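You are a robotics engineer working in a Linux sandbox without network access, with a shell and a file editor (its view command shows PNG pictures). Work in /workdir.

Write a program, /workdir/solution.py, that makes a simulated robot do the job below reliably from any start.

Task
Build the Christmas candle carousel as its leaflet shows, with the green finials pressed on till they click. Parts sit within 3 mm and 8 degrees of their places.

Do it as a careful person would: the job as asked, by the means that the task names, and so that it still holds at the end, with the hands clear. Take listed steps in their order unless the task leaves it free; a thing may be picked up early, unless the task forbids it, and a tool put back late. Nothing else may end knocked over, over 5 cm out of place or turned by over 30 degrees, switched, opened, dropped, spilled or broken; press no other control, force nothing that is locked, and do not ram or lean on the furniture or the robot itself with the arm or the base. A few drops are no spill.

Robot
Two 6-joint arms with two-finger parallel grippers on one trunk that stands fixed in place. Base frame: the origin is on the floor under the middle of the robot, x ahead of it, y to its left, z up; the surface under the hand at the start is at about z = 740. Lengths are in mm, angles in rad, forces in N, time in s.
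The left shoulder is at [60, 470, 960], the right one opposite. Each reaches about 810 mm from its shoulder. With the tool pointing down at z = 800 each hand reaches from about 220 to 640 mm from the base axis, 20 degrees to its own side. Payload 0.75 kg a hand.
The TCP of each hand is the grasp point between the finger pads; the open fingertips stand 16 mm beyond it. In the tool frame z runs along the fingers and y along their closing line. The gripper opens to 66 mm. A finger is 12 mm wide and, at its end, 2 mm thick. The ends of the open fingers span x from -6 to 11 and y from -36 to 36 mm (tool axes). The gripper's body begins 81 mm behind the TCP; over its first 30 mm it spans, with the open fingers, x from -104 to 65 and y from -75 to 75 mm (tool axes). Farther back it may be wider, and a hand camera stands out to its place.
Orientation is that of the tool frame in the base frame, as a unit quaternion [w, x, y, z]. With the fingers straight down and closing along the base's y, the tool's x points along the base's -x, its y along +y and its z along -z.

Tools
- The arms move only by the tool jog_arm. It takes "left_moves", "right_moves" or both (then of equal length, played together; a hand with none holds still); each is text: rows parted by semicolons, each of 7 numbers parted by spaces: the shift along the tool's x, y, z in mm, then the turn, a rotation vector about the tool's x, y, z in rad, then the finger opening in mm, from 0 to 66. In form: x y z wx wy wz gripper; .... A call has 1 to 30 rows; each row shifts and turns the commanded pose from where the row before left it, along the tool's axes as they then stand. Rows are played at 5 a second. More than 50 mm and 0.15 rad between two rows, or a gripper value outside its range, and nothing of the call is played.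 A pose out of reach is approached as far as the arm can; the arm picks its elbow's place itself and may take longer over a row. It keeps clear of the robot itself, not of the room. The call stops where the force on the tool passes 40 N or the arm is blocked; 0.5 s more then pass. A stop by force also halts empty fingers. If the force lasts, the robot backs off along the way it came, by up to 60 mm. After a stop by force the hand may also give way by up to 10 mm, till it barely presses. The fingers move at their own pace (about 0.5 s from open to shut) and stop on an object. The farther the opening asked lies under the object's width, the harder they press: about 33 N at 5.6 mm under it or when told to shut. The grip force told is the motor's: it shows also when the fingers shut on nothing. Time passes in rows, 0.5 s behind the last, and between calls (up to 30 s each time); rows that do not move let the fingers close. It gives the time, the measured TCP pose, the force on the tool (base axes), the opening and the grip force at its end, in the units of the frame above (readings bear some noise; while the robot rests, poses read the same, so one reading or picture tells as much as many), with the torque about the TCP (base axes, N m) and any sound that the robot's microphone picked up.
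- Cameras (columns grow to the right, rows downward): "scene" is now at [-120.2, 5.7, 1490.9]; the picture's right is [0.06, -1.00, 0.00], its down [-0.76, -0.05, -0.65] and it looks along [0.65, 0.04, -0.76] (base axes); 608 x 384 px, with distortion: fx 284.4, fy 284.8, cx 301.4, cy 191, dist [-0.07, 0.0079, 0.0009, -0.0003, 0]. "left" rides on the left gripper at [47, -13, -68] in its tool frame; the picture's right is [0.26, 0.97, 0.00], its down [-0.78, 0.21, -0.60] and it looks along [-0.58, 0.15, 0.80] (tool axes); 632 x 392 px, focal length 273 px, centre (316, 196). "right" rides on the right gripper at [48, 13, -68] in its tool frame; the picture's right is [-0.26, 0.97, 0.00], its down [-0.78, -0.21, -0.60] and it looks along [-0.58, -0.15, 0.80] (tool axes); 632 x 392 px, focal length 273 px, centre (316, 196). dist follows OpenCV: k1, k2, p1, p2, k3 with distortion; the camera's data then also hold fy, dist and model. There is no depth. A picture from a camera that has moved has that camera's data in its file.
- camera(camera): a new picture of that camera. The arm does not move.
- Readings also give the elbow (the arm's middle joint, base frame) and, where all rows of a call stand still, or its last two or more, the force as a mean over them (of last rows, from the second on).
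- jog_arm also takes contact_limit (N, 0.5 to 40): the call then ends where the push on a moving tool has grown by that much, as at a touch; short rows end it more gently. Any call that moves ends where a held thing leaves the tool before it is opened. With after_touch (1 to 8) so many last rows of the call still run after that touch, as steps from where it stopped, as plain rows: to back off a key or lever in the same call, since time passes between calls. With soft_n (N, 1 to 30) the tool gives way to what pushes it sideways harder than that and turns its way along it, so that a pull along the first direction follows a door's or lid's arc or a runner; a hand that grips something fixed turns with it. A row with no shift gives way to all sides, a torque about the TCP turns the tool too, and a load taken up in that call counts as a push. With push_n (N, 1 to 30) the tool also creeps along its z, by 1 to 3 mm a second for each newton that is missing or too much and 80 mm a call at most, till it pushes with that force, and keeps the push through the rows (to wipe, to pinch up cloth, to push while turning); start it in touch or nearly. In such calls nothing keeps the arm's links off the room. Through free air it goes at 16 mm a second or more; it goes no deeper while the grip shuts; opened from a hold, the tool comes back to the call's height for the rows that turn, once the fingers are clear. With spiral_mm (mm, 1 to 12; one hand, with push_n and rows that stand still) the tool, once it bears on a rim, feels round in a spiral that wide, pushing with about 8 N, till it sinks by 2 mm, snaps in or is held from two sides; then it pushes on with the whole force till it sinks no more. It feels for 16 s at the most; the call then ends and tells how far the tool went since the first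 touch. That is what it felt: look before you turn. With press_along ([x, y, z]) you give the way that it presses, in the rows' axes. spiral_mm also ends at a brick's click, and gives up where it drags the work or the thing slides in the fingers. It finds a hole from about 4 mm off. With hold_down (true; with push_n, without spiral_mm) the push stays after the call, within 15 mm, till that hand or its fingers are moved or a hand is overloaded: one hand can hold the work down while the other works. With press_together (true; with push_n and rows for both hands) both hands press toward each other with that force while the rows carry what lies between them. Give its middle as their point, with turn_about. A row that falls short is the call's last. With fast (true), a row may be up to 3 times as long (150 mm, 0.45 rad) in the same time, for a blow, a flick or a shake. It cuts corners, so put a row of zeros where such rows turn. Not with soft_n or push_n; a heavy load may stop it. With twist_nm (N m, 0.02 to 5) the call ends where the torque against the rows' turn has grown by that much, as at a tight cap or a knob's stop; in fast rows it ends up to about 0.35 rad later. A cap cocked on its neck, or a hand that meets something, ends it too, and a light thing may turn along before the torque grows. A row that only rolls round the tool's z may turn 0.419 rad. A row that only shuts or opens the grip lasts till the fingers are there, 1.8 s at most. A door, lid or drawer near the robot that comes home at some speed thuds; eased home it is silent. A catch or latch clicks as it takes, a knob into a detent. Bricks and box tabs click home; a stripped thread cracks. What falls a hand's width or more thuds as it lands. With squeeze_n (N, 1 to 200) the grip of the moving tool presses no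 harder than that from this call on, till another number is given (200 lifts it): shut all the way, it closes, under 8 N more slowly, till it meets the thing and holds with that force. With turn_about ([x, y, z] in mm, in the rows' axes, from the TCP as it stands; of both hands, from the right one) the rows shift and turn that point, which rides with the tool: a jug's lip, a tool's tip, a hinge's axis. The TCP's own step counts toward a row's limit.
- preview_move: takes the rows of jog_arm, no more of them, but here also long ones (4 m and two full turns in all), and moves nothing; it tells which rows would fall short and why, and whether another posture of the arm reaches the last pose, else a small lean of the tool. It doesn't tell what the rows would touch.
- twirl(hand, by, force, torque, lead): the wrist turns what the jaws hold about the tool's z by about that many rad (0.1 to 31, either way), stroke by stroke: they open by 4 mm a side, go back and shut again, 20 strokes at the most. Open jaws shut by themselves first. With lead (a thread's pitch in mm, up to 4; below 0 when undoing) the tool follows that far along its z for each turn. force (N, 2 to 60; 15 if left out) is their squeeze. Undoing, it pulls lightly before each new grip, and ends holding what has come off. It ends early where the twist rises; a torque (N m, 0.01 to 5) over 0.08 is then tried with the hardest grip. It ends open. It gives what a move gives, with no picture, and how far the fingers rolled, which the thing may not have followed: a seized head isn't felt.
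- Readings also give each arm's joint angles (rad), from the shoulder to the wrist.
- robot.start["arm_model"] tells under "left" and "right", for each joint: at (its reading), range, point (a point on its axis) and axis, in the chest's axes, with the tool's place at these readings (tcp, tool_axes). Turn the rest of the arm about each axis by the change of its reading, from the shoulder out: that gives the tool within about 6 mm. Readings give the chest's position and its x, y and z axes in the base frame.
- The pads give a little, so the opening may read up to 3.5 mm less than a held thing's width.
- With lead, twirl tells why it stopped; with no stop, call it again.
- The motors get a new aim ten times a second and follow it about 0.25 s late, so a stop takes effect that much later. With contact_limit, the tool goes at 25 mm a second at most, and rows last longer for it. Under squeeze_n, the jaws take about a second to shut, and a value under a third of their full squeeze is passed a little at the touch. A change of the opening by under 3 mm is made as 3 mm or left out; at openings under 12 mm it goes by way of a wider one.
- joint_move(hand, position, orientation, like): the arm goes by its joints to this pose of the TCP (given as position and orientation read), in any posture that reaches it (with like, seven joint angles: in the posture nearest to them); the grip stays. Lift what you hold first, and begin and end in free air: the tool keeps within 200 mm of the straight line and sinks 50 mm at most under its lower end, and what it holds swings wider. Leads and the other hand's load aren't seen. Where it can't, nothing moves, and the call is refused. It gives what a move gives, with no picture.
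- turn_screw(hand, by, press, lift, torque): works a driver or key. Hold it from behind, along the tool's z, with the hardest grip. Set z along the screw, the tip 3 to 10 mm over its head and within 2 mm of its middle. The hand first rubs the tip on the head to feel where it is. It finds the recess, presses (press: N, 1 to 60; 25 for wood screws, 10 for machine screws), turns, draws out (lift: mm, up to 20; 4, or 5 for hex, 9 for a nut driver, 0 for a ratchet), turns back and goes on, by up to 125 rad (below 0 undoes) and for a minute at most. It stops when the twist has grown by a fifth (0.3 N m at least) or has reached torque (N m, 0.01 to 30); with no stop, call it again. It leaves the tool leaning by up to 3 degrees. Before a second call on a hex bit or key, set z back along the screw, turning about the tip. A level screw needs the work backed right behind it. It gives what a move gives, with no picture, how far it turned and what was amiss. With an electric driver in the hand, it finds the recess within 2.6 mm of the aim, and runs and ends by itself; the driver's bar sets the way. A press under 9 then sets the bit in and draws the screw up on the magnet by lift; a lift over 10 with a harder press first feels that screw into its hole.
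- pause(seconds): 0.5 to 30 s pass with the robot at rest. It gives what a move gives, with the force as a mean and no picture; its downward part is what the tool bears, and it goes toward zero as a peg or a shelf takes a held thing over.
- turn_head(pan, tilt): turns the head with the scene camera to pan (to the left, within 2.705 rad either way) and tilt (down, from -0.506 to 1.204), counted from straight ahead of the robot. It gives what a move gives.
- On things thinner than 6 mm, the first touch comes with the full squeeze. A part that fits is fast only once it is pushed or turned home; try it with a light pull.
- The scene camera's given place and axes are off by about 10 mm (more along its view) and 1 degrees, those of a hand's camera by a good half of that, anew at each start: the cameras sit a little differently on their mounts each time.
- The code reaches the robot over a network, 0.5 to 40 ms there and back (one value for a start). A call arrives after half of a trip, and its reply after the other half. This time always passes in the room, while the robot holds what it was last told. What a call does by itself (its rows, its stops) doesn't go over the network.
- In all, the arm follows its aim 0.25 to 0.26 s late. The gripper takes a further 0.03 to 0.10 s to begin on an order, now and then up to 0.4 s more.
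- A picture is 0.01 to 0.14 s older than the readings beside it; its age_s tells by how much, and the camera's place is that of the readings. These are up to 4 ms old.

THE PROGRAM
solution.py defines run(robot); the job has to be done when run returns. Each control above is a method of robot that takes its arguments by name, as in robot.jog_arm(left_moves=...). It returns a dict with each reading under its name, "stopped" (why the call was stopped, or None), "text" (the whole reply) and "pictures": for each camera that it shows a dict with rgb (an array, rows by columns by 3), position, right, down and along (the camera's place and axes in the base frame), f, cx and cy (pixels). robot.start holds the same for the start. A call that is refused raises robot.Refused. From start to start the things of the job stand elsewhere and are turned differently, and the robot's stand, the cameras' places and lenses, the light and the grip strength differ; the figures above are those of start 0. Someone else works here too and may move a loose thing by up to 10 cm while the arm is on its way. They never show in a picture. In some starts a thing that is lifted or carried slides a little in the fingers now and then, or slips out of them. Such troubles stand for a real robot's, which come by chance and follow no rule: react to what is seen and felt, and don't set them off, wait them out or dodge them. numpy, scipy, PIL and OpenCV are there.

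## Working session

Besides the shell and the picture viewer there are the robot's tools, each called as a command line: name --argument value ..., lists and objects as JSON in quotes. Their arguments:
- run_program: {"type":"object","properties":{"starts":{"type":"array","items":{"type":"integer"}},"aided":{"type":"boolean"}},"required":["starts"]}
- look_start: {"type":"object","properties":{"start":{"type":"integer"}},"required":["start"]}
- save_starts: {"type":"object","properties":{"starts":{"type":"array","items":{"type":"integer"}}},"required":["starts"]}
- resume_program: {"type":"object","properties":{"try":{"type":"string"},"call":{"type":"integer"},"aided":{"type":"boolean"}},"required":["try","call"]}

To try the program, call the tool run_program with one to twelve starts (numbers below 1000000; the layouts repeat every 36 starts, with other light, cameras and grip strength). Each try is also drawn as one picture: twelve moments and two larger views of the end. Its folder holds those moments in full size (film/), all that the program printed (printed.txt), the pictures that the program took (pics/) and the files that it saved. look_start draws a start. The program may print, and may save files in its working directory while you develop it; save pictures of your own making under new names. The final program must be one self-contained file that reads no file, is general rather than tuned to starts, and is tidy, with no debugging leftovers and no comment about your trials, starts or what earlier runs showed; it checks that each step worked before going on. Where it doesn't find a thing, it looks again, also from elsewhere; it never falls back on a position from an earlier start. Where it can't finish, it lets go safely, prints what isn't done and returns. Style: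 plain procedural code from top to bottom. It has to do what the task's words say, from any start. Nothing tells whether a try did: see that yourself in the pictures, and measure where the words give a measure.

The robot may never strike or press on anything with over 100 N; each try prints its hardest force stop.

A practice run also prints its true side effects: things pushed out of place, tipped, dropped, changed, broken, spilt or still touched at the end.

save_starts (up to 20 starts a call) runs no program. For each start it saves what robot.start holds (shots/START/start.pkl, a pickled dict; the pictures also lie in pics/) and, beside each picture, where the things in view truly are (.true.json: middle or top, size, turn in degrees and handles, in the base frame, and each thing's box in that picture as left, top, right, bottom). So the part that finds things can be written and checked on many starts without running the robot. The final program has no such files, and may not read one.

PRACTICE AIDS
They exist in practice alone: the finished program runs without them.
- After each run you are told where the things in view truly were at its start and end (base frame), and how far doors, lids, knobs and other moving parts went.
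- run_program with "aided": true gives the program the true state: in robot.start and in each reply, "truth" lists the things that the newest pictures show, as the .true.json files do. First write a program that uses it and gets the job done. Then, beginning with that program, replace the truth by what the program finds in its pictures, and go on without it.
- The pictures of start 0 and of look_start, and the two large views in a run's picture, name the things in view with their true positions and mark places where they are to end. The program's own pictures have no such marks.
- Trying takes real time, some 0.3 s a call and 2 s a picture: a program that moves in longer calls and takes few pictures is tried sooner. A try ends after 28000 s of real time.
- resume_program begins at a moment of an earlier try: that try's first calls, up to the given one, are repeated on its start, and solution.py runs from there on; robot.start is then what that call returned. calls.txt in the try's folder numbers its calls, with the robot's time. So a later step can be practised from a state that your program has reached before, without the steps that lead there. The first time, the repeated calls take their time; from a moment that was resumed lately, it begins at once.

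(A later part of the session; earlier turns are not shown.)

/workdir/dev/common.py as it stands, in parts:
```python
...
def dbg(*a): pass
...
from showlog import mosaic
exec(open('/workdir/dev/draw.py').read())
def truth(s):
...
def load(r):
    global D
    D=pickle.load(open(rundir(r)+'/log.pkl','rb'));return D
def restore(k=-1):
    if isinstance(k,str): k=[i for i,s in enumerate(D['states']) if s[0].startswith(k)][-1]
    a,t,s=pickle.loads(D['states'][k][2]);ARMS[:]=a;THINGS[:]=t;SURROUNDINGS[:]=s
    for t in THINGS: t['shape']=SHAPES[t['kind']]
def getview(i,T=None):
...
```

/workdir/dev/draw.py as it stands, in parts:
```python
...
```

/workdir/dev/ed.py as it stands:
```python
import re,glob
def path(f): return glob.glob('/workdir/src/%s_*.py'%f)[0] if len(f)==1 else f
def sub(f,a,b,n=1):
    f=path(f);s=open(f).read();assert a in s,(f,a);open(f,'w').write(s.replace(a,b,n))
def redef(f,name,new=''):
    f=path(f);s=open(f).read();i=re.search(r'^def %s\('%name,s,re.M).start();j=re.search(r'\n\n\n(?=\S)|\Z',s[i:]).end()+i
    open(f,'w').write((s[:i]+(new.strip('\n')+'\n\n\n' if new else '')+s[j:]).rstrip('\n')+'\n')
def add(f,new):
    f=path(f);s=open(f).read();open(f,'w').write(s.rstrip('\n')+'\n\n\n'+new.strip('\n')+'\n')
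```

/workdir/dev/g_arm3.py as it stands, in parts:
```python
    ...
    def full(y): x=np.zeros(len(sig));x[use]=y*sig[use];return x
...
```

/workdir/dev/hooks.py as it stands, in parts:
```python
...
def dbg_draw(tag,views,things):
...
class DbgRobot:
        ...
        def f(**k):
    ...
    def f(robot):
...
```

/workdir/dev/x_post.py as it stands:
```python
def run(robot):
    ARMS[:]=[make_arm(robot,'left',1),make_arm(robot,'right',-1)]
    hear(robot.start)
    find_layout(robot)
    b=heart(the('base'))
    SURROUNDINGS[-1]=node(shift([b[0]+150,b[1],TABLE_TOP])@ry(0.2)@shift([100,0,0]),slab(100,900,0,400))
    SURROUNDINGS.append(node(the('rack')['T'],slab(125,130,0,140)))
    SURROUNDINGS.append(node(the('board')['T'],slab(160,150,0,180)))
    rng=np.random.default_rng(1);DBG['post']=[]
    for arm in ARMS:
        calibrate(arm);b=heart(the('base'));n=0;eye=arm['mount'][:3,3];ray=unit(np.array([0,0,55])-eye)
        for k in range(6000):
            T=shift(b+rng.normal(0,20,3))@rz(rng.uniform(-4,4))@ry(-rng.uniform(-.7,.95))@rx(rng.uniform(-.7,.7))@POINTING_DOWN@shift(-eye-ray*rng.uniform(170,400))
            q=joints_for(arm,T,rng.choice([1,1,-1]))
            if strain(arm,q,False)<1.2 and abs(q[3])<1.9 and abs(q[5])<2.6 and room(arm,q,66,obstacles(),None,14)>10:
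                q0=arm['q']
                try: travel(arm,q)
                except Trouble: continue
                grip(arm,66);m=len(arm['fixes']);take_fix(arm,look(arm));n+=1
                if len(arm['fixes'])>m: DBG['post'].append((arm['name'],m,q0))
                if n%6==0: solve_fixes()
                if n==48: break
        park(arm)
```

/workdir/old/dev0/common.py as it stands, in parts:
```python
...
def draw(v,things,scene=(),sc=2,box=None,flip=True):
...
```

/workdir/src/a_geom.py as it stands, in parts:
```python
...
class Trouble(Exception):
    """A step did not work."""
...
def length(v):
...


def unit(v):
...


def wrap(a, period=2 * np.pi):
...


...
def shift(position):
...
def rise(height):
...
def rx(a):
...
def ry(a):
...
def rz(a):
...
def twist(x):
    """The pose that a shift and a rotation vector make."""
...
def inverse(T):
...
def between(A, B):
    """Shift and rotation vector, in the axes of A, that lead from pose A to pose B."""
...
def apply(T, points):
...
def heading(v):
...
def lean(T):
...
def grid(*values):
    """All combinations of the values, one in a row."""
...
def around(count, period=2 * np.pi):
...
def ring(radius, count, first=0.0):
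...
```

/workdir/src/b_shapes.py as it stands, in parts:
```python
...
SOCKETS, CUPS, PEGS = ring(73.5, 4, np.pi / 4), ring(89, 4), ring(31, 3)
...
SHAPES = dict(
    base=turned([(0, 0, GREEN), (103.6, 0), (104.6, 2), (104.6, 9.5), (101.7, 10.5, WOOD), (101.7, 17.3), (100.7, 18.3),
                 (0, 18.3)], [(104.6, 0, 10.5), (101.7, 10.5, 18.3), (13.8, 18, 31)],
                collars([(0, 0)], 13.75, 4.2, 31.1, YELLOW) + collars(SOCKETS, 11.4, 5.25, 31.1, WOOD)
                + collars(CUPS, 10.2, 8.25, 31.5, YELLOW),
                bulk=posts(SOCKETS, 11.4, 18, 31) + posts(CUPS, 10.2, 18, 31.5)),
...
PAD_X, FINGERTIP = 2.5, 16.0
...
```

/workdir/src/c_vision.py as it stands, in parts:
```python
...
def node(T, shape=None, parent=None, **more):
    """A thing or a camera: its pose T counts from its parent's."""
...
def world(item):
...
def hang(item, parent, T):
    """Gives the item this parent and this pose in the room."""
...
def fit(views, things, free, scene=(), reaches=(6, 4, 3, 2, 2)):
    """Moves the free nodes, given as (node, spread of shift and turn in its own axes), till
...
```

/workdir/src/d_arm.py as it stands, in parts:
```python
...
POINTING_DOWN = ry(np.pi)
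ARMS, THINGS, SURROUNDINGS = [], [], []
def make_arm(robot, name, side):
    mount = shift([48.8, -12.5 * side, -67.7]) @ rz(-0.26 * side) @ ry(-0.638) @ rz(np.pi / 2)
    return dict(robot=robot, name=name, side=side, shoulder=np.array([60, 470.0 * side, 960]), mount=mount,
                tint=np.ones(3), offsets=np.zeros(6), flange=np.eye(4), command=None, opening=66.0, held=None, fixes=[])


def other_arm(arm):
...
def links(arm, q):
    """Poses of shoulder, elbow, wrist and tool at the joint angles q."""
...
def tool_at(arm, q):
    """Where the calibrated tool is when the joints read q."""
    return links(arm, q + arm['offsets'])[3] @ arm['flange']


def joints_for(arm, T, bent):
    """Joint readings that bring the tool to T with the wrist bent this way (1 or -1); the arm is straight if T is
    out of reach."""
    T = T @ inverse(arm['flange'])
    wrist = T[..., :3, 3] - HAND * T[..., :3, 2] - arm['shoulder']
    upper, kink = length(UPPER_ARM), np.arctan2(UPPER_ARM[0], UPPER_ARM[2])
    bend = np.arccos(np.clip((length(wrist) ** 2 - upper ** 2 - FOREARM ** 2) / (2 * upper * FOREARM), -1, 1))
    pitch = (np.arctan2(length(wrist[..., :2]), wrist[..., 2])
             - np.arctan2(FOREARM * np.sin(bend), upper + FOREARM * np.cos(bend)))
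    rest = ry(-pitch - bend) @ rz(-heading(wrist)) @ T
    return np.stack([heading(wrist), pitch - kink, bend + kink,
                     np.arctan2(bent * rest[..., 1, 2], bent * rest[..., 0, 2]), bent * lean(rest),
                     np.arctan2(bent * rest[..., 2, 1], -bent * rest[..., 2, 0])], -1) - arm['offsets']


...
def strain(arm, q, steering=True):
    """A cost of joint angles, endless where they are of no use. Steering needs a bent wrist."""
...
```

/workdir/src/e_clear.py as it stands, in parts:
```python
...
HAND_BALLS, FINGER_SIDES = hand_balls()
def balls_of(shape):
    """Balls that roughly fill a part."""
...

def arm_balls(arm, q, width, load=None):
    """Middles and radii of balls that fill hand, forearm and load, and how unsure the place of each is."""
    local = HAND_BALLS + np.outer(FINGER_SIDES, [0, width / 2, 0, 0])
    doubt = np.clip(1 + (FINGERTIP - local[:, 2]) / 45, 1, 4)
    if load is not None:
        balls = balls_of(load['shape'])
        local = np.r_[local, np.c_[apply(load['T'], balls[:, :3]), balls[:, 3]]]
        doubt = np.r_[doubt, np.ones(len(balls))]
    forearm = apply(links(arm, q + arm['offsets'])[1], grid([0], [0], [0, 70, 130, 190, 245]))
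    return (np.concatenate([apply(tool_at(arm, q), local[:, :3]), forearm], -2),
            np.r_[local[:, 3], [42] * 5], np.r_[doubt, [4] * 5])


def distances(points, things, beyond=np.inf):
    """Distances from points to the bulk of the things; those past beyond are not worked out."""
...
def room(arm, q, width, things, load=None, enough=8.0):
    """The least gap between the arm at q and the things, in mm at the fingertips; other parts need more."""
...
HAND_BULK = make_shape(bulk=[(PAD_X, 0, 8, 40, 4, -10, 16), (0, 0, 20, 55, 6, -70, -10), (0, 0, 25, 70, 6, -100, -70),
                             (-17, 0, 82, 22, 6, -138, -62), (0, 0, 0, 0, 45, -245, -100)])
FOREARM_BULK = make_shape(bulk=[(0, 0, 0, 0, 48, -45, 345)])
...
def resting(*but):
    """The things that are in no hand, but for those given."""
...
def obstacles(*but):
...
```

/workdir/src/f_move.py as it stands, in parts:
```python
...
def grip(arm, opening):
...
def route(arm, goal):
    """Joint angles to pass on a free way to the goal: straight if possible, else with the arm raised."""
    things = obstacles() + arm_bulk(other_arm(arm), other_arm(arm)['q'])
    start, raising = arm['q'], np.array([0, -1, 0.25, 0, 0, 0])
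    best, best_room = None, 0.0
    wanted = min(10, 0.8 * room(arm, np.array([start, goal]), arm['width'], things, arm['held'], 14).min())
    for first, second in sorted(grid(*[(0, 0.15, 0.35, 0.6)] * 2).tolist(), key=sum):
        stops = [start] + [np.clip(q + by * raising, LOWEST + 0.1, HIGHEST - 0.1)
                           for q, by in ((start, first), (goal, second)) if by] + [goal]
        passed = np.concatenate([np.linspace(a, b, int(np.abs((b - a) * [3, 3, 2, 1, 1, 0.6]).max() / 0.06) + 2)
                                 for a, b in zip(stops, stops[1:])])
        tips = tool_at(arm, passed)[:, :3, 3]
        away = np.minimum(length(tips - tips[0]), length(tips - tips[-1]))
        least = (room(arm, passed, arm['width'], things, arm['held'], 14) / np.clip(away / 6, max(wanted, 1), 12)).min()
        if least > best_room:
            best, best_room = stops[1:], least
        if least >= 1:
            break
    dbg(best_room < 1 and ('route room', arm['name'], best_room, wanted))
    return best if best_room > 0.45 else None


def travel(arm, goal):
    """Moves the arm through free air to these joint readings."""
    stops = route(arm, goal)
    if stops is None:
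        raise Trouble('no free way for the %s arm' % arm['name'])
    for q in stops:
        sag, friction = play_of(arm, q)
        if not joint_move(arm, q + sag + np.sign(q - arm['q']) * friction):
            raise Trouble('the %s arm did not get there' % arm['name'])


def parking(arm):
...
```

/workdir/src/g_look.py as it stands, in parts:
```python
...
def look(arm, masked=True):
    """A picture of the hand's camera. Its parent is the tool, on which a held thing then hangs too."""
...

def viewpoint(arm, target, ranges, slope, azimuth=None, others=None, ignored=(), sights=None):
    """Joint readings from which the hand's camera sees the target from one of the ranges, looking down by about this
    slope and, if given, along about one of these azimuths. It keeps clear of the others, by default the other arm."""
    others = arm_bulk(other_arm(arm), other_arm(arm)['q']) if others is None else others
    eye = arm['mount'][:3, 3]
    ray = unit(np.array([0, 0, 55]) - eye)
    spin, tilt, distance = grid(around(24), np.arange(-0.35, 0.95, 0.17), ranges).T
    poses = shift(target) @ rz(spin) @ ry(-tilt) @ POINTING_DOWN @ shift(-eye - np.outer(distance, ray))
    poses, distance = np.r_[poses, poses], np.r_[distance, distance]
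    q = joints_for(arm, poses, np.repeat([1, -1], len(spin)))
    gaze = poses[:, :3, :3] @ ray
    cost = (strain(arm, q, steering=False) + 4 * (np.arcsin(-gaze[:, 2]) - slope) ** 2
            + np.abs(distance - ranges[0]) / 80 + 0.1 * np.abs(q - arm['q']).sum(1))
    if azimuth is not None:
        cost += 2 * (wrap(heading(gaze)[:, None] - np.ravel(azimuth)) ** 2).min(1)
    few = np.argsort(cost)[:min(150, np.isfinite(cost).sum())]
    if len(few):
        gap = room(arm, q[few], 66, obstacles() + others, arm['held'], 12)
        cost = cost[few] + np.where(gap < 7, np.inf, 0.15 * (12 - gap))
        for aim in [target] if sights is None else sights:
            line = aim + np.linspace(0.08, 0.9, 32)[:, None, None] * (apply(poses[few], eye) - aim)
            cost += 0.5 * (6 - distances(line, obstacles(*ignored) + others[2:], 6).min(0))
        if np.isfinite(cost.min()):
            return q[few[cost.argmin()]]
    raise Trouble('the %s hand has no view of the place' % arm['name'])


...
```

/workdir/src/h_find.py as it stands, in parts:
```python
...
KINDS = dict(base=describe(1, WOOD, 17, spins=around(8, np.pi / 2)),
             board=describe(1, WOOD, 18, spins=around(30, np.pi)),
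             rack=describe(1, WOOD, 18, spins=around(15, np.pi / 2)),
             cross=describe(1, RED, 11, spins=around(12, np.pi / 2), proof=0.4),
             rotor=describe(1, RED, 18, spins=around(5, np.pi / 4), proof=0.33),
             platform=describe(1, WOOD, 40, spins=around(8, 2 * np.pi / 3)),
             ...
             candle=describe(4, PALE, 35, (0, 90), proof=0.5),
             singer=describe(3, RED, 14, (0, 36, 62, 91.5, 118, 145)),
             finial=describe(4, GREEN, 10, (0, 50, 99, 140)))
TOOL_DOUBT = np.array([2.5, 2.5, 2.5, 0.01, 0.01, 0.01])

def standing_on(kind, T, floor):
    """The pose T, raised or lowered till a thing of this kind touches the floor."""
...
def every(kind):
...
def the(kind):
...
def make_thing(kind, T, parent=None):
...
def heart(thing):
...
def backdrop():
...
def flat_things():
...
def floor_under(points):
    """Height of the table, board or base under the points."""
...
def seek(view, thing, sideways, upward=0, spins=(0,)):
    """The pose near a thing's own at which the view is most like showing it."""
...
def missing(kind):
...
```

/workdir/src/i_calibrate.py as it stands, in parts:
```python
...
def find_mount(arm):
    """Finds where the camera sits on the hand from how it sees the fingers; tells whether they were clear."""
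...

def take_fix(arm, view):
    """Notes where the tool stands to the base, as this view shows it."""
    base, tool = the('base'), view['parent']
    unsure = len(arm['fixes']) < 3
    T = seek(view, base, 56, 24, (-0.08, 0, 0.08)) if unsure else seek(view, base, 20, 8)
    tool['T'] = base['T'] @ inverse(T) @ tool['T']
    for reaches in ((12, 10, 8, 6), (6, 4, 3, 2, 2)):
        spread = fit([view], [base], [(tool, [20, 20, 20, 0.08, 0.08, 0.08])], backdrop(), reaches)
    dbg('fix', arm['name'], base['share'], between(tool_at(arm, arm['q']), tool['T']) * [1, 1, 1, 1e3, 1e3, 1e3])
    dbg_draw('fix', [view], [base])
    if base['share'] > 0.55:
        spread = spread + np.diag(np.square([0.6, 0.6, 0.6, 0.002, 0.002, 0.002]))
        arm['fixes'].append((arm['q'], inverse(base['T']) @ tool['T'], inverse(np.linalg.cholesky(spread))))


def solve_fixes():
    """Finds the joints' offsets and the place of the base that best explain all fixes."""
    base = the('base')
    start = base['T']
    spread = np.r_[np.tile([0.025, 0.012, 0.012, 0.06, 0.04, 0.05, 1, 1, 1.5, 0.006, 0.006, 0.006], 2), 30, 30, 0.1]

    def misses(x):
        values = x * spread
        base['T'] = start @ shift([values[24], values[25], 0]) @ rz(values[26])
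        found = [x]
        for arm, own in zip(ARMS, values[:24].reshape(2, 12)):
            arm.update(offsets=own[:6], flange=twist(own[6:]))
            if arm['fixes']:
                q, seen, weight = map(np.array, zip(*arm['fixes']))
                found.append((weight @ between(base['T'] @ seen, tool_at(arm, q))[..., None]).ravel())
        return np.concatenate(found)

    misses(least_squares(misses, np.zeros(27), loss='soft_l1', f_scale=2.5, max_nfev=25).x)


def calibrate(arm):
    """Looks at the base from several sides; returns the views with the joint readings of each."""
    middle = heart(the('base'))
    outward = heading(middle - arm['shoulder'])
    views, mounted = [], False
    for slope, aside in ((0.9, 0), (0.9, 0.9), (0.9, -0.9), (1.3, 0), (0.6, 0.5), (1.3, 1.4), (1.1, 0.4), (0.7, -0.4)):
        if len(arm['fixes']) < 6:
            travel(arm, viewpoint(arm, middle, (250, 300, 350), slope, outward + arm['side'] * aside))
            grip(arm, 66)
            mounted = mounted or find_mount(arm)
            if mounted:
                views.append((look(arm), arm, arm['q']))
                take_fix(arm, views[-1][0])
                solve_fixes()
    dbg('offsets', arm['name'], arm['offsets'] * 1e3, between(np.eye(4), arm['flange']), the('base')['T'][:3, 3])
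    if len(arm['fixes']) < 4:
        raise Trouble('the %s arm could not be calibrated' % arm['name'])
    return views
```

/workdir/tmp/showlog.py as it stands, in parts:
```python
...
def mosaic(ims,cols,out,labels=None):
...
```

```bash
cd /workdir && export OMP_NUM_THREADS=1 && cat > tmp/e.py <<'E'
import sys;sys.path.insert(0,'/workdir/dev')
from ed import *
sub('d','''                tint=np.ones(3), offsets=np.zeros(6), flange=np.eye(4), command=None, opening=66.0, held=None, fixes=[])''',
'''                tint=np.ones(3), footing=np.eye(4), offsets=np.zeros(6), flange=np.eye(4), trim=np.eye(4), fixes=[],
                command=None, opening=66.0, held=None)''')
sub('d',"return links(arm, q + arm['offsets'])[3] @ arm['flange']","return arm['trim'] @ arm['footing'] @ links(arm, q + arm['offsets'])[3] @ arm['flange']")
sub('d',"T = T @ inverse(arm['flange'])","T = inverse(arm['trim'] @ arm['footing']) @ T @ inverse(arm['flange'])")
redef('i','take_fix','''
def take_fix(arm, view):
    """Notes where the tool stands to the base, as this view shows it."""
    base, tool = the('base'), view['parent']
    T = seek(view, base, 56, 24, (-0.08, 0, 0.08)) if len(arm['fixes']) < 4 else seek(view, base, 20, 8)
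    tool['T'] = base['T'] @ inverse(T) @ tool['T']
    for reaches in ((12, 10, 8, 6), (6, 4, 3, 2, 2)):
        spread = fit([view], [base], [(tool, [20, 20, 20, 0.08, 0.08, 0.08])], backdrop(), reaches)
    dbg(base['share'] < 0.65 and ('fix', arm['name'], base['share'], between(tool_at(arm, arm['q']), tool['T'])))
    dbg_draw('fix', [view], [base])
    if base['share'] > 0.55:
        spread = spread + np.diag(np.square([0.25, 0.25, 0.25, 0.001, 0.001, 0.001]))
        arm['fixes'].append((arm['q'], inverse(base['T']) @ tool['T'], inverse(np.linalg.cholesky(spread))))
''')
redef('i','solve_fixes','''
def solve_fixes():
    """Finds the arms' errors and the place of the base that best explain all fixes; returns the worst misfit."""
    base = the('base')
    start = base['T']
    own_spread = [0.02, 0.012, 0.012, 0.06, 0.04, 0.05, 1.2, 1, 1.5, 0.008, 0.008, 0.001, 3, 3, 3, 0.007, 0.007, 0.001]
    spread = np.r_[own_spread, own_spread, 30, 30, 0.1]

    def misses(x):
        values = x * spread
        base['T'] = start @ shift([values[36], values[37], 0]) @ rz(values[38])
        found = [x]
        for arm, (offsets, flange, footing) in zip(ARMS, values[:36].reshape(2, 3, 6)):
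            arm.update(offsets=offsets, flange=twist(flange),
                       footing=shift(arm['shoulder']) @ twist(footing) @ shift(-arm['shoulder']))
            if arm['fixes']:
                q, seen, weight = map(np.array, zip(*arm['fixes']))
                found.append((weight @ between(base['T'] @ seen, tool_at(arm, q))[..., None]).ravel())
        return np.concatenate(found)

    return np.abs(misses(least_squares(misses, np.zeros(39), loss='soft_l1', f_scale=2.5, max_nfev=25).x)).max()
''')
redef('i','calibrate','''
def calibrate(arm):
    """Looks at the base in postures that differ as much as may be."""
    middle = heart(the('base'))
    poses, q, _ = outlooks(arm, middle, (190, 250, 320, 390), (-0.5, 0, 0.5))
    q = q[(strain(arm, q, steering=False) < 1) & (np.abs(q[:, 3]) < 1.7) & (np.abs(q[:, 5]) < 2.3)]
    q = q[room(arm, q, 66, obstacles(), None, 14) > 11]
    taken, mounted = [], False
    goal = viewpoint(arm, middle, (250, 300, 350), 0.9, heading(middle - arm['shoulder']))
    while len(arm['fixes']) < 12 and len(taken) < 17:
        taken.append(goal)
        if route(arm, goal):
            travel(arm, goal)
            grip(arm, 66)
            mounted = mounted or find_mount(arm)
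            if mounted:
                take_fix(arm, look(arm))
                solve_fixes()
        novelty = length((q[:, None] - taken) * [2, 2, 1.5, 1, 1, 0.7]).min(1)
        goal = q[np.argmin(np.abs(novelty - 1.2 * (len(arm['fixes']) + 0.3)))]
    misfit = solve_fixes()
    dbg('offsets', arm['name'], len(taken), misfit, arm['offsets'] * 1e3, the('base')['T'][:3, 3])
    if len(arm['fixes']) < 9 or misfit > 6:
        raise Trouble('the %s arm could not be calibrated' % arm['name'])
''')
redef('g','viewpoint','''
def outlooks(arm, target, ranges, banks=(0,)):
    """Places of the hand's camera that have the target in the free middle of the picture, with joints and ranges."""
    eye = arm['mount'][:3, 3]
    spin, tilt, bank, distance, bent = grid(around(24), np.arange(-0.52, 0.95, 0.17), banks, ranges, (1, -1)).T
    poses = (shift(target) @ rz(spin) @ ry(-tilt) @ rx(bank) @ POINTING_DOWN
             @ shift(-eye - np.outer(distance, unit([0, 0, 55] - eye))))
    return apply(poses, eye), joints_for(arm, poses, bent), distance


def viewpoint(arm, target, ranges, slope, azimuth=None, others=(), ignored=(), sights=None):
    """Joint readings from which the hand's camera sees the target from one of the ranges, looking down by about this
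    slope and, if given, along about one of these azimuths. The others are further things to keep clear of, and the
    ignored ones do not count as hiding the sights."""
    eyes, q, distance = outlooks(arm, target, ranges)
    gaze = unit(target - eyes)
    cost = (strain(arm, q, steering=False) + 4 * (np.arcsin(-gaze[:, 2]) - slope) ** 2
            + np.abs(distance - ranges[0]) / 80 + 0.1 * np.abs(q - arm['q']).sum(1))
    if azimuth is not None:
        cost += 2 * (wrap(heading(gaze)[:, None] - np.ravel(azimuth)) ** 2).min(1)
    few = np.argsort(cost)[:min(400, np.isfinite(cost).sum())]
    if len(few):
        gap = room(arm, q[few], 66, obstacles() + (list(others) or arm_bulk(other_arm(arm))), None, 12)
        cost = cost[few] + np.where(gap < 7, np.inf, 0.15 * (12 - gap))
        for aim in [target] if sights is None else sights:
            line = aim + np.linspace(0.08, 0.9, 32)[:, None, None] * (eyes[few] - aim)
            cost += 0.5 * (6 - distances(line, obstacles(*ignored) + list(others), 6).min(0))
        if np.isfinite(cost.min()):
            return q[few[cost.argmin()]]
    raise Trouble('the %s hand has no view of the place' % arm['name'])
''')
redef('e','arm_bulk','''
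def arm_bulk(arm, q=None):
    q = arm['q'] if q is None else q
    return [node(tool_at(arm, q), HAND_BULK), node(links(arm, q)[1], FOREARM_BULK)]
''')
sub('f',"arm_bulk(other_arm(arm), other_arm(arm)['q'])","arm_bulk(other_arm(arm))")
sub('f','''            raise Trouble('the %s arm did not get there' % arm['name'])
''','''            raise Trouble('the %s arm did not get there' % arm['name'])
    arm['trim'] = np.eye(4)
''')
E
python3 tmp/e.py
cat > tmp/q.py <<'E'
import sys;sys.path.insert(0,'/workdir/dev')
from common import *
for r in('14_33','14_2','14_14'):
    D=load(r);restore()
    for a in ARMS: a['trim']=np.eye(4);a['footing']=np.eye(4);a['all']=[(q,T,w*1.8) for q,T,w in a['fixes']]
    def probe():
        out=[]
        for a,k in zip(ARMS,('rack','board')):
            if 'pq' not in a:
                q=outlooks(a,heart(the(k))+[0,a['side']*60,0],(120,))[1];a['pq']=q[strain(a,q)<1]
            out.append(inverse(the('base')['T'])@tool_at(a,a['pq']))
        return out
    for a in ARMS: a['fixes']=a['all']
    print(solve_fixes());ref=probe()
    for n in (6,9,12,18):
        for a in ARMS:
            q=np.array([f[0] for f in a['all']]);t=[0]
            while len(t)<n: t.append(np.argmin(np.abs(length((q[:,None]-q[t])*[2,2,1.5,1,1,.7]).min(1)-1.2*(len(t)+.3))))
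            a['fixes']=[a['all'][i] for i in t]
        m=solve_fixes();print(r,n,round(m,1),[length(between(A,B)[:,:3]).max().round(2) for A,B in zip(ref,probe())])
E
python3 tmp/q.py
```

```text
2.9130695772732906
14_33 6 1.3 [np.float64(0.53), np.float64(0.35)]
14_33 9 2.2 [np.float64(0.38), np.float64(0.54)]
14_33 12 2.3 [np.float64(0.28), np.float64(0.45)]
14_33 18 2.3 [np.float64(0.33), np.float64(0.55)]
4.430244341726669
14_2 6 1.5 [np.float64(0.78), np.float64(0.54)]
14_2 9 1.7 [np.float64(0.8), np.float64(0.38)]
14_2 12 1.6 [np.float64(0.73), np.float64(0.37)]
14_2 18 1.6 [np.float64(0.77), np.float64(0.65)]
3.4003176140117897
14_14 6 2.1 [np.float64(1.48), np.float64(0.61)]
14_14 9 2.2 [np.float64(0.68), np.float64(0.35)]
14_14 12 2.3 [np.float64(0.66), np.float64(0.27)]
14_14 18 3.2 [np.float64(0.61), np.float64(0.29)]
```

```bash
cd /workdir && export OMP_NUM_THREADS=1
cat > src/j_plan.py <<'E'
# ---------------------------------------------------------------- choosing grasps and ways

def handling(gates, period, sides, ends=None):
    """How a kind of part is handled. The gates are the heights over its seat at which it meets a hole or pin, and
    it fits again after a turn by the period. It is taken by its sides at (height, half width, how far the TCP stays
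    short of its axis, least, best and most degrees between fingers and axis, cost) or else by its ends."""
    grasps = [(rise(height) @ ry(-np.radians(tilt)), short, 2 * radius, cost + abs(tilt - best) / 120)
              for height, radius, short, least, best, most, cost in sides for tilt in np.arange(least, most + 1, 7.5)]
    if ends:
        grasps += [(rise(ends / 2) @ rx(a), 12, ends, 2.0) for a in (-np.pi / 2, np.pi / 2)]
    places, short, widths, costs = map(np.array, zip(*grasps))
    return dict(gates=gates, period=period, widths=widths, costs=costs, lift=gates[0] + 28,
                grasps=places @ POINTING_DOWN @ shift([-PAD_X, 0, 0]) @ rise(-short))


ANY_TURN, TURNS, BACK_OFF, STAGE_COST = 1e-6, 24, 48.0, 1.5
HANDLING = dict(
    platform=handling([12.1], 2 * np.pi / 3, [(62, 6.85, 6, 30, 35, 70, 0), (40, 6.85, 6, 37.5, 45, 60, 0.1)]),
    singer=handling([9.4], ANY_TURN, [(18, 8.9, 6, -60, 25, 75, 0), (18, 8.9, 10.5, -120, 25, 150, 0.3),
                                      (8, 9.2, 10.5, 60, 90, 180, 0.8), (46, 5.6, 11, -90, 25, 120, 1.2)], 50),
    pillar=handling([11], ANY_TURN, [(88, 8.4, 5, -60, 20, 90, 0), (78, 8.3, 11, 45, 60, 120, 0.8)]),
    cross=handling([56.4, 17.5], np.pi / 2, [(16.5, 12.5, 10, -30, 0, 30, 0)]),
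    finial=handling([10], ANY_TURN, [(7.5, 8.3, 10, -60, 0, 75, 0), (8, 8.3, 12, -120, 0, 180, 0.3)], 24),
    candle=handling([12.5], ANY_TURN, [(50, 7, 5, -60, 20, 90, 0), (45, 7, 12, 45, 60, 120, 0.8)]),
    rotor=handling([15], np.pi / 4, [(26, 8.9, 10, -30, 0, 45, 0)]))


def facing(T, like, period):
    """The pose T, turned about its axis by so many periods that it is most like the other."""
    D = inverse(T) @ like
    a = np.arctan2(D[1, 0] - D[0, 1], D[0, 0] + D[1, 1])
    return T @ rz(a - wrap(a, period))


def seats(kind):
    """Where the parts of a kind belong."""
    base, platform = the('base'), the('platform')
    if kind == 'platform':
        leftward = heading(apply(inverse(world(base)), ARMS[0]['shoulder']))
        return [node(rise(37) @ rz(leftward - wrap(leftward, np.pi / 6)), None, base)]
    if kind == 'cross':
        return [node(rise(131.6) @ rz(np.pi / 4), None, base)]
    if kind == 'finial':
        return [node(rise(119), None, pillar) for pillar in sorted(every('pillar'), key=lambda one: one['seat'])]
    parent, places, height = dict(singer=(platform, PEGS, 0), pillar=(base, SOCKETS, 20.1), candle=(base, CUPS, 19),
                                  rotor=(platform, [(0, 0)], 136))[kind]
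    return [node(shift([x, y, height]), None, parent) for x, y in places]


def free_seats(kind):
    """Numbers of the empty seats, the farthest from the rack's side first."""
    every_seat = seats(kind)
    numbers = set(range(len(every_seat))) - {part['seat'] for part in every(kind)}
    return sorted(numbers, key=lambda number: -length(world(every_seat[number])[:3, 3] - ARMS[0]['shoulder']))


def holds(part, place, ignored=()):
    """All ways to hold a part at a place: costs and openings by arm, bend of the wrist, turn and grasp."""
    about, T = HANDLING[part['kind']], world(place)
    if about['period'] == ANY_TURN and lean(T) > 0.2:
        T = T @ rz(heading(T[2]))
    turned_round = T @ rz(around(TURNS))
    at = turned_round[:, None] @ about['grasps']
    path = np.array([at, at @ rise(-0.3 * BACK_OFF), at @ rise(-BACK_OFF),
                     rise(0.4 * about['lift']) @ at, rise(about['lift']) @ at])
    things = obstacles(part, *ignored)
    costs, openings = np.full((2, 2, 2) + at.shape[:2], np.inf)
    for a, b in np.ndindex(2, 2):
        q = joints_for(ARMS[a], path, 1 - 2 * b)
        cost = strain(ARMS[a], q).max(0) + about['costs']
        turn, grasp = np.nonzero((cost < 6) & (np.abs(q - q[0]).max((0, 3)) < 0.7) & (at[..., 2, 2] < -0.05))
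        for gap in (2.5, 4.5, 8) if len(turn) else ():
            width = about['widths'][grasp] + 2 * gap
            clear = room(ARMS[a], q[0, turn, grasp], width, things)
            few = clear > 0.6
            clear[few] = np.minimum(clear[few], room(ARMS[a], q[1:, turn[few], grasp[few]], width[few], things).min(0))
            total = np.where(clear > 0.6, cost[turn, grasp] + 2.5 / np.maximum(clear, 0.6) + 2 / gap - 0.5, np.inf)
            better = total < costs[a, b, turn, grasp]
            costs[a, b, turn[better], grasp[better]] = total[better]
            openings[a, b, turn[better], grasp[better]] = width[better]
    steps = max(round(about['period'] / (2 * np.pi) * TURNS), 1)
    alike = costs.reshape(2, -1, steps, len(about['grasps']))
    return dict(part=part, place=place, poses=turned_round, openings=openings, alike=alike, least=alike.min(1))


def carry_between(start, end):
    """The best way to take a part from one place to another: the arm, and a hold for each end."""
    a, step, grasp = np.unravel_index((start['least'] + end['least']).argmin(), start['least'].shape)
    about, chosen = HANDLING[start['part']['kind']], []
    for table in (start, end):
        b, turn = divmod(table['alike'][a, :, step, grasp].argmin() * table['least'].shape[1] + step, TURNS)
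        chosen.append(dict(place=table['place'], pose=table['poses'][turn], grasp=about['grasps'][grasp], bent=1 - 2 * b,
                           width=about['widths'][grasp], opening=table['openings'][a, b, turn, grasp]))
        dbg('hold', start['part']['kind'], ARMS[a]['name'], 'at', chosen[-1]['pose'][:3, 3].round(), 'lean %.0f' % np.degrees(lean(chosen[-1]['pose'])), 'grasp', grasp, 'alpha %.0f' % np.degrees(np.arctan2(about['grasps'][grasp][0, 2], -about['grasps'][grasp][2, 2])), 'bent', 1 - 2 * b, 'open', chosen[-1]['opening'], 'cost', table['least'][a, step, grasp])
    return ARMS[a], *chosen


def stages(part):
    """Places where a part can be put down for a new grasp or for the other hand."""
    kind = part['kind']
    if kind in ('pillar', 'candle'):
        return [dict(seats(kind)[number], gates=HANDLING[kind]['gates']) for number in free_seats(kind)]
    corners = np.concatenate([apply(world(the(flat)), SHAPES[flat]['lines'][:, :3]) for flat in ('rack', 'board')])
    edges = ConvexHull(corners[:, :2]).equations
    places = grid(range(280, 600, 12), range(-300, 520, 12), [0])
    places = places[(places[:, :2] @ edges[:, :2].T + edges[:, 2]).max(1) < -15]
    places[:, 2] = floor_under(places)
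    even = (floor_under(places[:, None] + np.c_[ring(32, 12), np.zeros(12)]) == places[:, 2:]).all(1)
    places = places[even & (distances(places, every('base')) > 40)]
    free = distances(places + [0, 0, 10], resting(part, *flat_things()) + SURROUNDINGS[1:], 110)
    merit = np.where(free > 45, free - 0.12 * length(places - heart(the('base'))), -np.inf)
    lying = [rz(a) @ ry(KINDS[kind]['tilts'][1]) for a in around(4)] if kind in ('singer', 'finial') else []
    found = []
    while np.isfinite(merit.max(initial=-np.inf)) and len(found) < 6 * (1 + len(lying)):
        best = places[merit.argmax()]
        merit[length(places - best) < 85] = -np.inf
        found += [node(standing_on(kind, shift(best) @ stance, best[2]), gates=[]) for stance in [np.eye(4)] + lying]
    return found


def plan(parts, seat):
    """The next carry on the best way of one of the parts to the seat, or None if there is no way."""
    link = lambda starts, ends: np.array([[(a['least'] + b['least']).min() for b in ends] for a in starts])
    starts, ends, rest = [holds(part, part) for part in parts], [holds(parts[0], seat)], np.zeros(1)
    if link(starts, ends).min() > 2 * STAGE_COST:
        easiest = min(starts, key=lambda start: start['least'].min())['part']
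        taken = np.array([world(part)[:3, 3] for part in parts])
        ends += [holds(make_thing(easiest['kind'], None), place) for place in stages(easiest)
                 if length(taken - world(place)[:3, 3]).min() > 45]
        onward, rest = link(ends, ends) + STAGE_COST, np.r_[0, np.full(len(ends) - 1, np.inf)]
        for _ in range(3):
            rest = np.minimum(rest, (onward + rest).min(1))
    total = link(starts, ends) + rest
    first, second = np.unravel_index(total.argmin(), total.shape)
    dbg('plan', parts[0]['kind'], 'total', total.min(1), 'direct', total[:, 0], 'pick', np.array([s['least'].min() for s in starts]), 'seat', ends[0]['least'].min((1, 2)))
    return carry_between(starts[first], ends[second]) if np.isfinite(total.min()) else None
E
cat > tmp/e.py <<'E'
import sys;sys.path.insert(0,'/workdir/dev')
from ed import *
sub('h',"(0, 36, 62, 91.5, 118, 145)","(0, 91.5, 36, 62, 118, 145)")
sub('h',"(0, 50, 99, 140)","(0, 99, 50, 140)")
sub('h',"TOOL_DOUBT = np.array([2.5, 2.5, 2.5, 0.01, 0.01, 0.01])","TOOL_DOUBT = np.array([0.6, 0.6, 0.6, 0.002, 0.002, 0.002])")
redef('e','arm_balls','''
def arm_balls(arm, q, width, load=None):
    """Middles and radii of balls that fill hand, forearm and load, and how unsure the place of each is."""
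    local, sides = HAND_BALLS, FINGER_SIDES
    doubt = np.clip(1 + (FINGERTIP - local[:, 2]) / 100, 1, 3)
    if load is not None:
        balls = balls_of(load['shape'])
        local = np.r_[local, np.c_[apply(load['T'], balls[:, :3]), balls[:, 3]]]
        doubt, sides = np.r_[doubt, np.ones(len(balls))], np.r_[sides, np.zeros(len(balls))]
    tool = tool_at(arm, q)
    hand = apply(tool, local[:, :3]) + np.multiply.outer(width, sides / 2)[..., None] * tool[..., None, :3, 1]
    forearm = apply(links(arm, q + arm['offsets'])[1], grid([0], [0], [0, 70, 130, 190, 245]))
    return np.concatenate([hand, forearm], -2), np.r_[local[:, 3], [42] * 5], np.r_[doubt, [3] * 5]
''')
E
python3 tmp/e.py
cat > dev/t_plan.py <<'E'
from common import *
import common
L=[]
common.dbg=lambda *a:L.append(a)
def world_of(s):
    a,t,su=pickle.load(open(f'/workdir/tmp/world{s}.pkl','rb'));ARMS[:]=a;THINGS[:]=t;SURROUNDINGS[:]=su
    for t in THINGS: t['shape']=SHAPES[t['kind']]
    if 'footing' not in a[0]:
        for x in a: x.update(footing=np.eye(4),trim=np.eye(4))
        del SURROUNDINGS[5:]
def play(s,verbose):
    world_of(s);t0=time.time();out=[]
    for kind in HANDLING:
        out.append(kind[:2].upper());n=0
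        while free_seats(kind):
            num=free_seats(kind)[0];seat=seats(kind)[num];parts=[p for p in every(kind) if p['seat'] is None];L.clear();n+=1
            if not parts: break
            r=plan(parts,seat) if n<16 else None
            if verbose:
                for a in L: print(*['%.2f'%x if isinstance(x,float) else x for x in a])
            if r is None:
                p=parts[0];out.append('FAIL(%d,%d|%d pick %.1f seat %s)'%(*heart(p)[:2],np.degrees(lean(world(p))),L[-1][7][0],L[-1][9]) if L else 'LOOP');hang(p,seat['parent'],world(seat));p['seat']=num;continue
            arm,a,b=r;p=a['place'];hang(p,b['place']['parent'],b['pose'])
            if b['place'] is seat: p['seat']=num
            out.append('%s%s:%.1f+%.1f%s'%(arm['name'][0],L[-1][8][6:],L[-2][-1],L[-1][-1],'' if b['place'] is seat else '>'))
    print(s,heart(the('base'))[:2].round(),' '.join(out),'%.0fs'%(time.time()-t0))
if __name__=='__main__':
    for s in sys.argv[1:]: play(s.rstrip('v'),s[-1]=='v')
E
(python3 dev/t_plan.py 1 2 14 17 20 > tmp/o1 2>&1 & python3 dev/t_plan.py 23 30 33 34 > tmp/o2 2>&1; wait; cat tmp/o1 tmp/o2)
```

```text
1 [482. 112.] PL r45:0.3+0.4 SI l60:3.3+1.5 l90:3.8+1.9> l38:1.7+0.8 PI l15:0.1+0.8 l23:0.1+0.1 l23:0.1+0.1 l23:0.1+0.1 CR r0:0.1+0.1> l8:0.1+0.1 FI l98:1.5+1.5> r-82:1.5+1.3 l63:5.2+4.4> l-52:1.8+1.1 FAIL(458,224|98 pick inf seat [0.13 0.32]) CA l53:1.0+5.2 l23:0.2+0.5> r45:0.4+0.6 l23:0.2+0.5 l23:0.2+0.5 RO r45:0.6+0.9 29s
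2 [530.  58.] PL r38:0.2+0.3 SI l53:1.5+2.0 l45:1.7+1.0 l83:3.3+2.0 PI l68:0.5+1.7 l23:0.1+0.1 l23:0.1+0.1 l23:0.1+0.1 CR r0:0.1+0.1> l23:0.3+0.4 FI l38:2.4+1.9 l105:1.5+1.8> l-52:1.9+1.7 l128:4.7+2.1> r-75:1.7+1.5 FAIL(520,302|68 pick inf seat [0.2  0.73]) CA FAIL(550,211|0 pick 0.1 seat [inf inf]) l23:0.1+0.2> r30:0.3+0.3 l23:0.1+0.1 l23:0.1+0.2 RO r45:0.6+0.6 38s
14 [430.  11.] PL r30:0.2+0.1 SI r38:1.4+0.7 l38:0.5+0.6 l45:0.8+0.4 PI l60:0.4+0.9 l23:0.1+0.1 l23:0.1+0.1 l23:0.1+0.1 CR r23:0.5+0.3 FI l-30:1.3+1.0 l60:1.5+1.3 l-105:4.8+1.5> l53:1.7+1.1 l63:4.9+3.5> l75:1.4+1.1 CA l23:0.1+0.1> r23:0.1+0.1 FAIL(425,229|0 pick 0.1 seat [inf inf]) l23:0.2+0.1 l23:0.2+0.1 RO r23:0.4+0.3 19s
17 [438.   7.] PL r30:0.2+0.1 SI l15:0.3+0.2> r38:0.4+0.6 l38:0.7+0.7 l98:1.9+1.3> l68:1.3+0.8 PI l60:0.4+1.3 l23:0.1+0.1 l23:0.1+0.1 l23:0.1+0.1 CR r23:0.4+0.3 FI l-60:1.0+1.7 l-52:1.9+0.8 l-52:3.0+1.3 l105:2.6+1.8> l-52:2.2+0.9 CA l23:0.1+0.2> r23:0.1+0.2 FAIL(435,224|0 pick 0.1 seat [inf inf]) l23:0.2+0.2 l23:0.2+0.1 RO r23:0.3+0.3 32s
20 [485. 113.] PL r45:0.3+0.4 SI l90:1.3+1.4> l45:1.7+1.2 FAIL(454,234|89 pick inf seat [0.64 4.57]) FAIL(578,325|90 pick inf seat [0.39 0.97]) PI l15:0.1+0.8 l23:0.1+0.1 l23:0.1+0.1 l15:0.1+0.1 CR l23:0.3+0.3 FI l45:1.6+1.2 l75:2.0+1.1 l-60:2.8+1.6 l83:1.9+3.4 CA FAIL(467,277|0 pick 0.1 seat [inf inf]) l23:0.2+0.1> r45:0.7+0.4 l23:0.2+0.2 l23:0.2+0.1 RO r0:0.1+0.1> l8:0.1+0.1 36s
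23 [485. -46.] PL r30:0.2+0.1 SI l23:0.3+0.2> r45:0.5+0.5 l45:3.0+1.6 l-60:2.9+1.4 PI l23:0.1+0.1> r23:0.1+0.1 l38:0.3+0.2 l30:0.2+0.2 l23:0.1+0.1 CR r23:0.4+0.3 FI l-90:1.3+1.5> r-68:1.7+1.3 l-45:2.0+1.2 l83:3.0+1.6 l105:1.6+1.5> l75:1.5+1.1 CA l23:0.1+0.1> r23:0.1+0.1 FAIL(487,116|0 pick 0.1 seat [inf inf]) l23:0.1+0.1 l23:0.2+0.1 RO r23:0.3+0.3 42s
30 [485. -36.] PL r30:0.2+0.1 SI r45:0.4+0.4 l38:0.4+0.9 l45:0.6+0.4 PI l23:0.1+0.1> r23:0.1+0.1 l30:0.2+0.3 l30:0.2+0.2 l23:0.1+0.1 CR r23:0.4+0.3 FI l113:1.4+1.7> r-75:1.6+1.4 l8:3.7+0.9> r0:0.7+0.4 l-82:3.3+1.7 l90:2.0+1.5> l75:1.5+1.1 CA l23:0.1+0.1> r23:0.1+0.1 FAIL(481,181|0 pick 0.1 seat [inf inf]) l23:0.2+0.1 l23:0.2+0.1 RO r23:0.3+0.3 26s
33 [534.  64.] PL r45:0.3+0.5 SI l23:0.2+0.1> r45:0.5+0.9 l38:0.4+0.7 FAIL(619,212|1 pick inf seat [0.42 0.58]) PI l68:0.5+1.6 l23:0.1+0.1 l23:0.1+0.1 l23:0.1+0.1 CR r0:0.1+0.1> l23:0.3+0.4 FI l-52:1.1+2.2 l-112:4.8+1.6> l-52:1.5+1.7 FAIL(508,187|89 pick inf seat [0.31 0.99]) CA FAIL(530,227|0 pick 0.1 seat [inf inf]) l23:0.1+0.2> r38:0.3+0.3 l23:0.1+0.1 l23:0.1+0.2 RO r45:0.6+0.8 31s
34 [539.   9.] PL r38:0.2+0.1 SI l23:0.1+0.2> r38:0.3+0.6 l38:0.4+1.0 FAIL(652,172|88 pick inf seat [0.41 0.4 ]) PI l23:0.1+0.1> r38:0.2+0.2 l30:0.2+0.2 l30:0.2+0.2 l23:0.1+0.1 CR r0:0.1+0.1> l30:0.4+0.7 FI r45:3.4+1.3 l-45:1.2+1.1 l-68:1.1+1.4 l15:1.2+0.6 CA FAIL(535,172|0 pick 0.1 seat [inf inf]) l23:0.1+0.1> r23:0.1+0.1 l23:0.1+0.1 l23:0.1+0.1 RO r38:0.6+0.5 23s
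```

```bash
cd /workdir && export OMP_NUM_THREADS=1 && cat > tmp/q.py <<'E'
import sys;sys.path.insert(0,'/workdir/dev')
from t_plan import *
for s in (2,14,17,20,23,30,33,34):
    world_of(s)
    for kind in list(HANDLING)[:5]:
        while missing(kind)>0: THINGS.append(make_thing(kind,np.eye(4)))
        for n,(p,seat) in enumerate(zip(every(kind),seats(kind))): hang(p,seat['parent'],world(seat));p['seat']=n
    seat=max(seats('candle'),key=lambda s:world(s)[0,3]);c=the('candle');out=[]
    for sides in ([(50,7,5,-90,20,90,0)],[(60,7,10,-90,20,90,0)]):
        HANDLING['candle']=handling([12.5],ANY_TURN,sides);HANDLING['candle']['lift']=20
        for back in (0,30,500):
            T=SURROUNDINGS[4]['T'];SURROUNDINGS[4]['T']=shift([back,0,0])@T
            h=holds(c,seat);SURROUNDINGS[4]['T']=T
            a,t,_,g=np.unravel_index(h['alike'].argmin(),h['alike'].shape)
            out.append('%s%.1f(a%d,p%d)'%('lr'[a],h['least'].min(),g*7.5-90,np.degrees(heading(h['poses'][t%24][:3,0]))) if np.isfinite(h['least'].min()) else '-')
    print(s,world(seat)[:2,3].round(),np.degrees(heading(world(seat)[:3,3]-heart(the('base')))).round(),out)
E
python3 tmp/q.py; python3 - <<'E'
import sys;sys.path.insert(0,'/workdir/dev')
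from common import *
ims=[]
for s in ('11_2','11_14','11_17','11_20','11_23','11_34'):
    load(s);ims.append(draw(getview(0),[],[],1.6,(130,50,340,230)))
mosaic(ims,3,'/workdir/tmp/a.png',['2','14','17','20','23','34'])
E
```

```text
2 [619.  58.] -0.0 ['-', '-', '-', '-', '-', '-']
14 [519.  12.] 0.0 ['-', 'l3.2(a-60,p75)', 'l3.2(a-60,p75)', '-', 'l2.5(a67,p-104)', 'l2.5(a67,p-104)']
17 [527.   6.] -0.0 ['-', '-', '-', '-', '-', '-']
20 [574. 113.] 0.0 ['-', '-', '-', '-', 'l3.5(a-52,p75)', 'l3.5(a-52,p75)']
23 [574. -46.] -0.0 ['-', '-', '-', '-', '-', '-']
30 [574. -36.] 0.0 ['-', '-', '-', '-', '-', '-']
33 [623.  64.] 0.0 ['-', '-', '-', '-', '-', '-']
34 [628.   9.] -0.0 ['-', '-', '-', '-', '-', '-']
```

View /workdir/tmp/a.png

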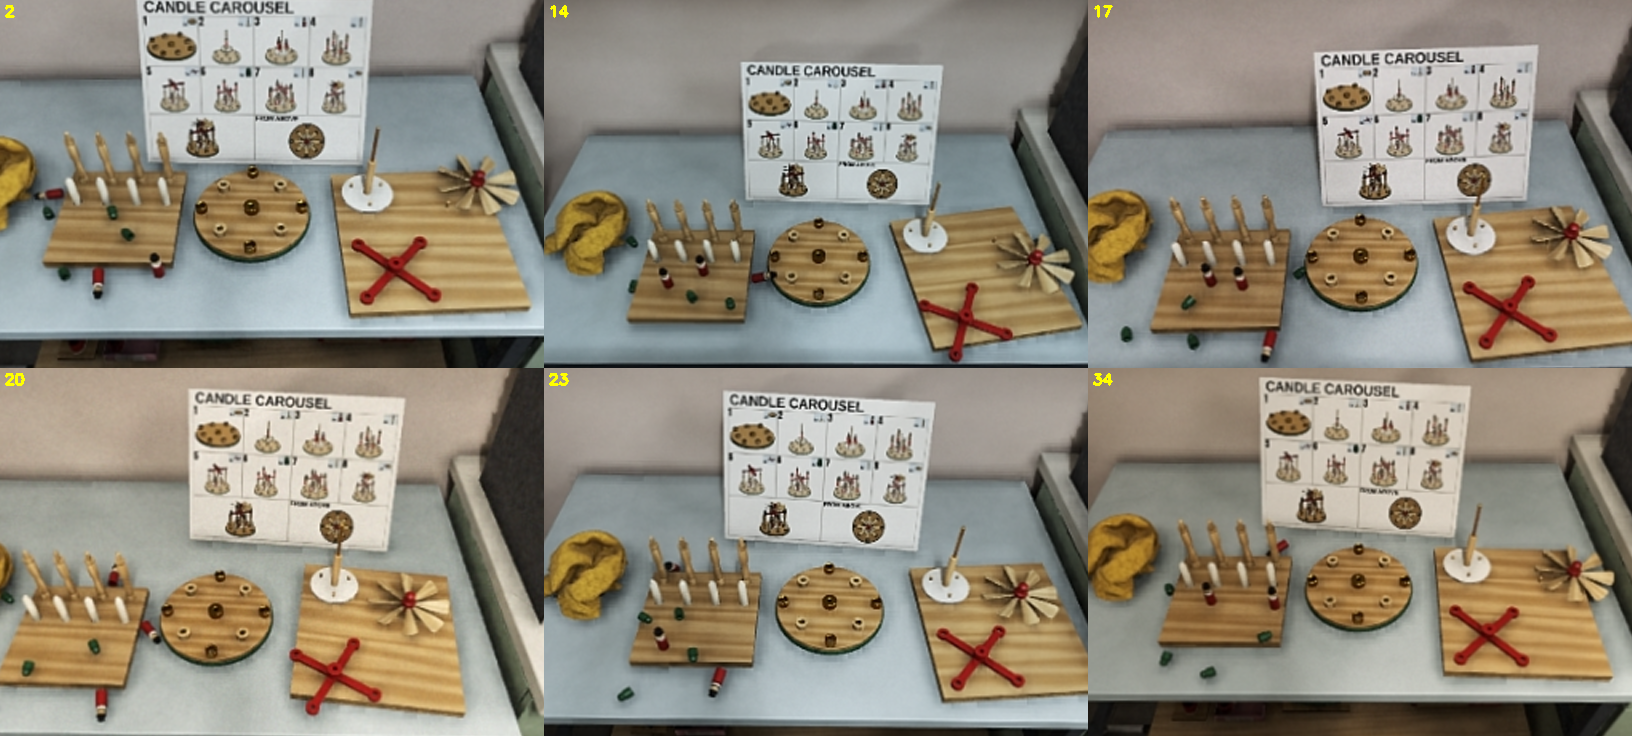

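```bash
cd /workdir && export OMP_NUM_THREADS=1 && cat > tmp/q.py <<'E'
import sys;sys.path.insert(0,'/workdir/dev')
from t_plan import *
common.TURNS=48
HANDLING['candle']=handling([12.5],ANY_TURN,[(54,7,8,-90,20,90,0)]);HANDLING['candle']['lift']=25
for s in (2,14,17,20,23,30,33,34):
    world_of(s)
    for kind in list(HANDLING)[:5]:
        while missing(kind)>0: THINGS.append(make_thing(kind,np.eye(4)))
        for n,(p,seat) in enumerate(zip(every(kind),seats(kind))): hang(p,seat['parent'],world(seat));p['seat']=n
    c=every('candle')[-1];B=the('base')['T'];print(s,B[:2,3].round())
    for dx in (0,-38):
      out=[]
      for th in (-24,15,24,35,45):
        the('base')['T']=shift([dx,0,0])@B@rz(np.radians(th))
        h=max((holds(c,seat,every('candle')) for seat in seats('candle')),key=lambda h:h['least'].min())
        a,t,_,g=np.unravel_index(h['alike'].argmin(),h['alike'].shape)
        out.append('%d:'%th+('%s%.1f(a%d,p%d)'%('lr'[a],h['least'].min(),g*7.5-90,np.degrees(heading(h['poses'][t%48][:3,0]))) if np.isfinite(h['least'].min()) else '-'))
      print('   ',dx,*out)
E
python3 tmp/q.py; grep -il "loose\|pushed" runs/*/printed.txt | head
```

```text
2 [530.  58.]
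    0 -24:- 15:- 24:l1.7(a60,p-88) 35:l0.9(a52,p-85) 45:r1.1(a52,p74)
    -38 -24:r2.5(a67,p80) 15:l1.7(a60,p-97) 24:l1.0(a52,p-96) 35:l0.5(a45,p-100) 45:r0.7(a52,p82)
14 [430.  11.]
    0 -24:r0.8(a45,p103) 15:l1.3(a60,p-97) 24:l0.6(a45,p-103) 35:l0.3(a37,p-107) 45:r0.2(a30,p112)
    -38 -24:r0.4(a45,p111) 15:l0.6(a52,p-112) 24:l0.3(a37,p-118) 35:l0.2(a22,p-129) 45:l0.2(a22,p-119)
17 [438.   7.]
    0 -24:r0.9(a52,p95) 15:l1.8(a-52,p82) 24:l0.8(a52,p-96) 35:l0.3(a37,p-107) 45:r0.3(a30,p112)
    -38 -24:r0.4(a45,p110) 15:l0.7(a45,p-112) 24:l0.4(a45,p-111) 35:l0.3(a30,p-122) 45:r0.2(a22,p119)
20 [485. 113.]
    0 -24:- 15:l1.7(a7,p-74) 24:l1.1(a7,p-65) 35:r0.6(a45,p72) 45:r1.0(a52,p75)
    -38 -24:r2.5(a67,p81) 15:l0.7(a45,p-112) 24:l0.4(a37,p-118) 35:r0.4(a45,p80) 45:r0.6(a52,p82)
23 [485. -46.]
    0 -24:r1.0(a52,p95) 15:- 24:l2.4(a67,p-81) 35:l1.0(a52,p-85) 45:l0.6(a45,p-90)
    -38 -24:r0.6(a52,p103) 15:l2.4(a67,p-90) 24:l1.2(a52,p-96) 35:l0.6(a52,p-92) 45:l0.3(a37,p-97)
30 [485. -36.]
    0 -24:r1.1(a52,p96) 15:- 24:l1.6(a60,p-88) 35:l0.9(a52,p-84) 45:l0.5(a45,p-89)
    -38 -24:r0.6(a45,p103) 15:l1.8(a60,p-97) 24:l1.1(a52,p-95) 35:l0.6(a45,p-99) 45:l0.3(a37,p-97)
33 [534.  64.]
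    0 -24:- 15:- 24:l1.7(a60,p-88) 35:l0.9(a52,p-84) 45:r1.2(a60,p75)
    -38 -24:- 15:l1.7(a60,p-97) 24:l1.0(a52,p-95) 35:l0.5(a45,p-99) 45:r0.7(a52,p82)
34 [539.   9.]
    0 -24:- 15:- 24:- 35:l1.4(a60,p-77) 45:r0.9(a52,p82)
    -38 -24:r1.7(a60,p88) 15:- 24:l1.5(a60,p-88) 35:l0.9(a52,p-85) 45:r0.5(a45,p89)
```

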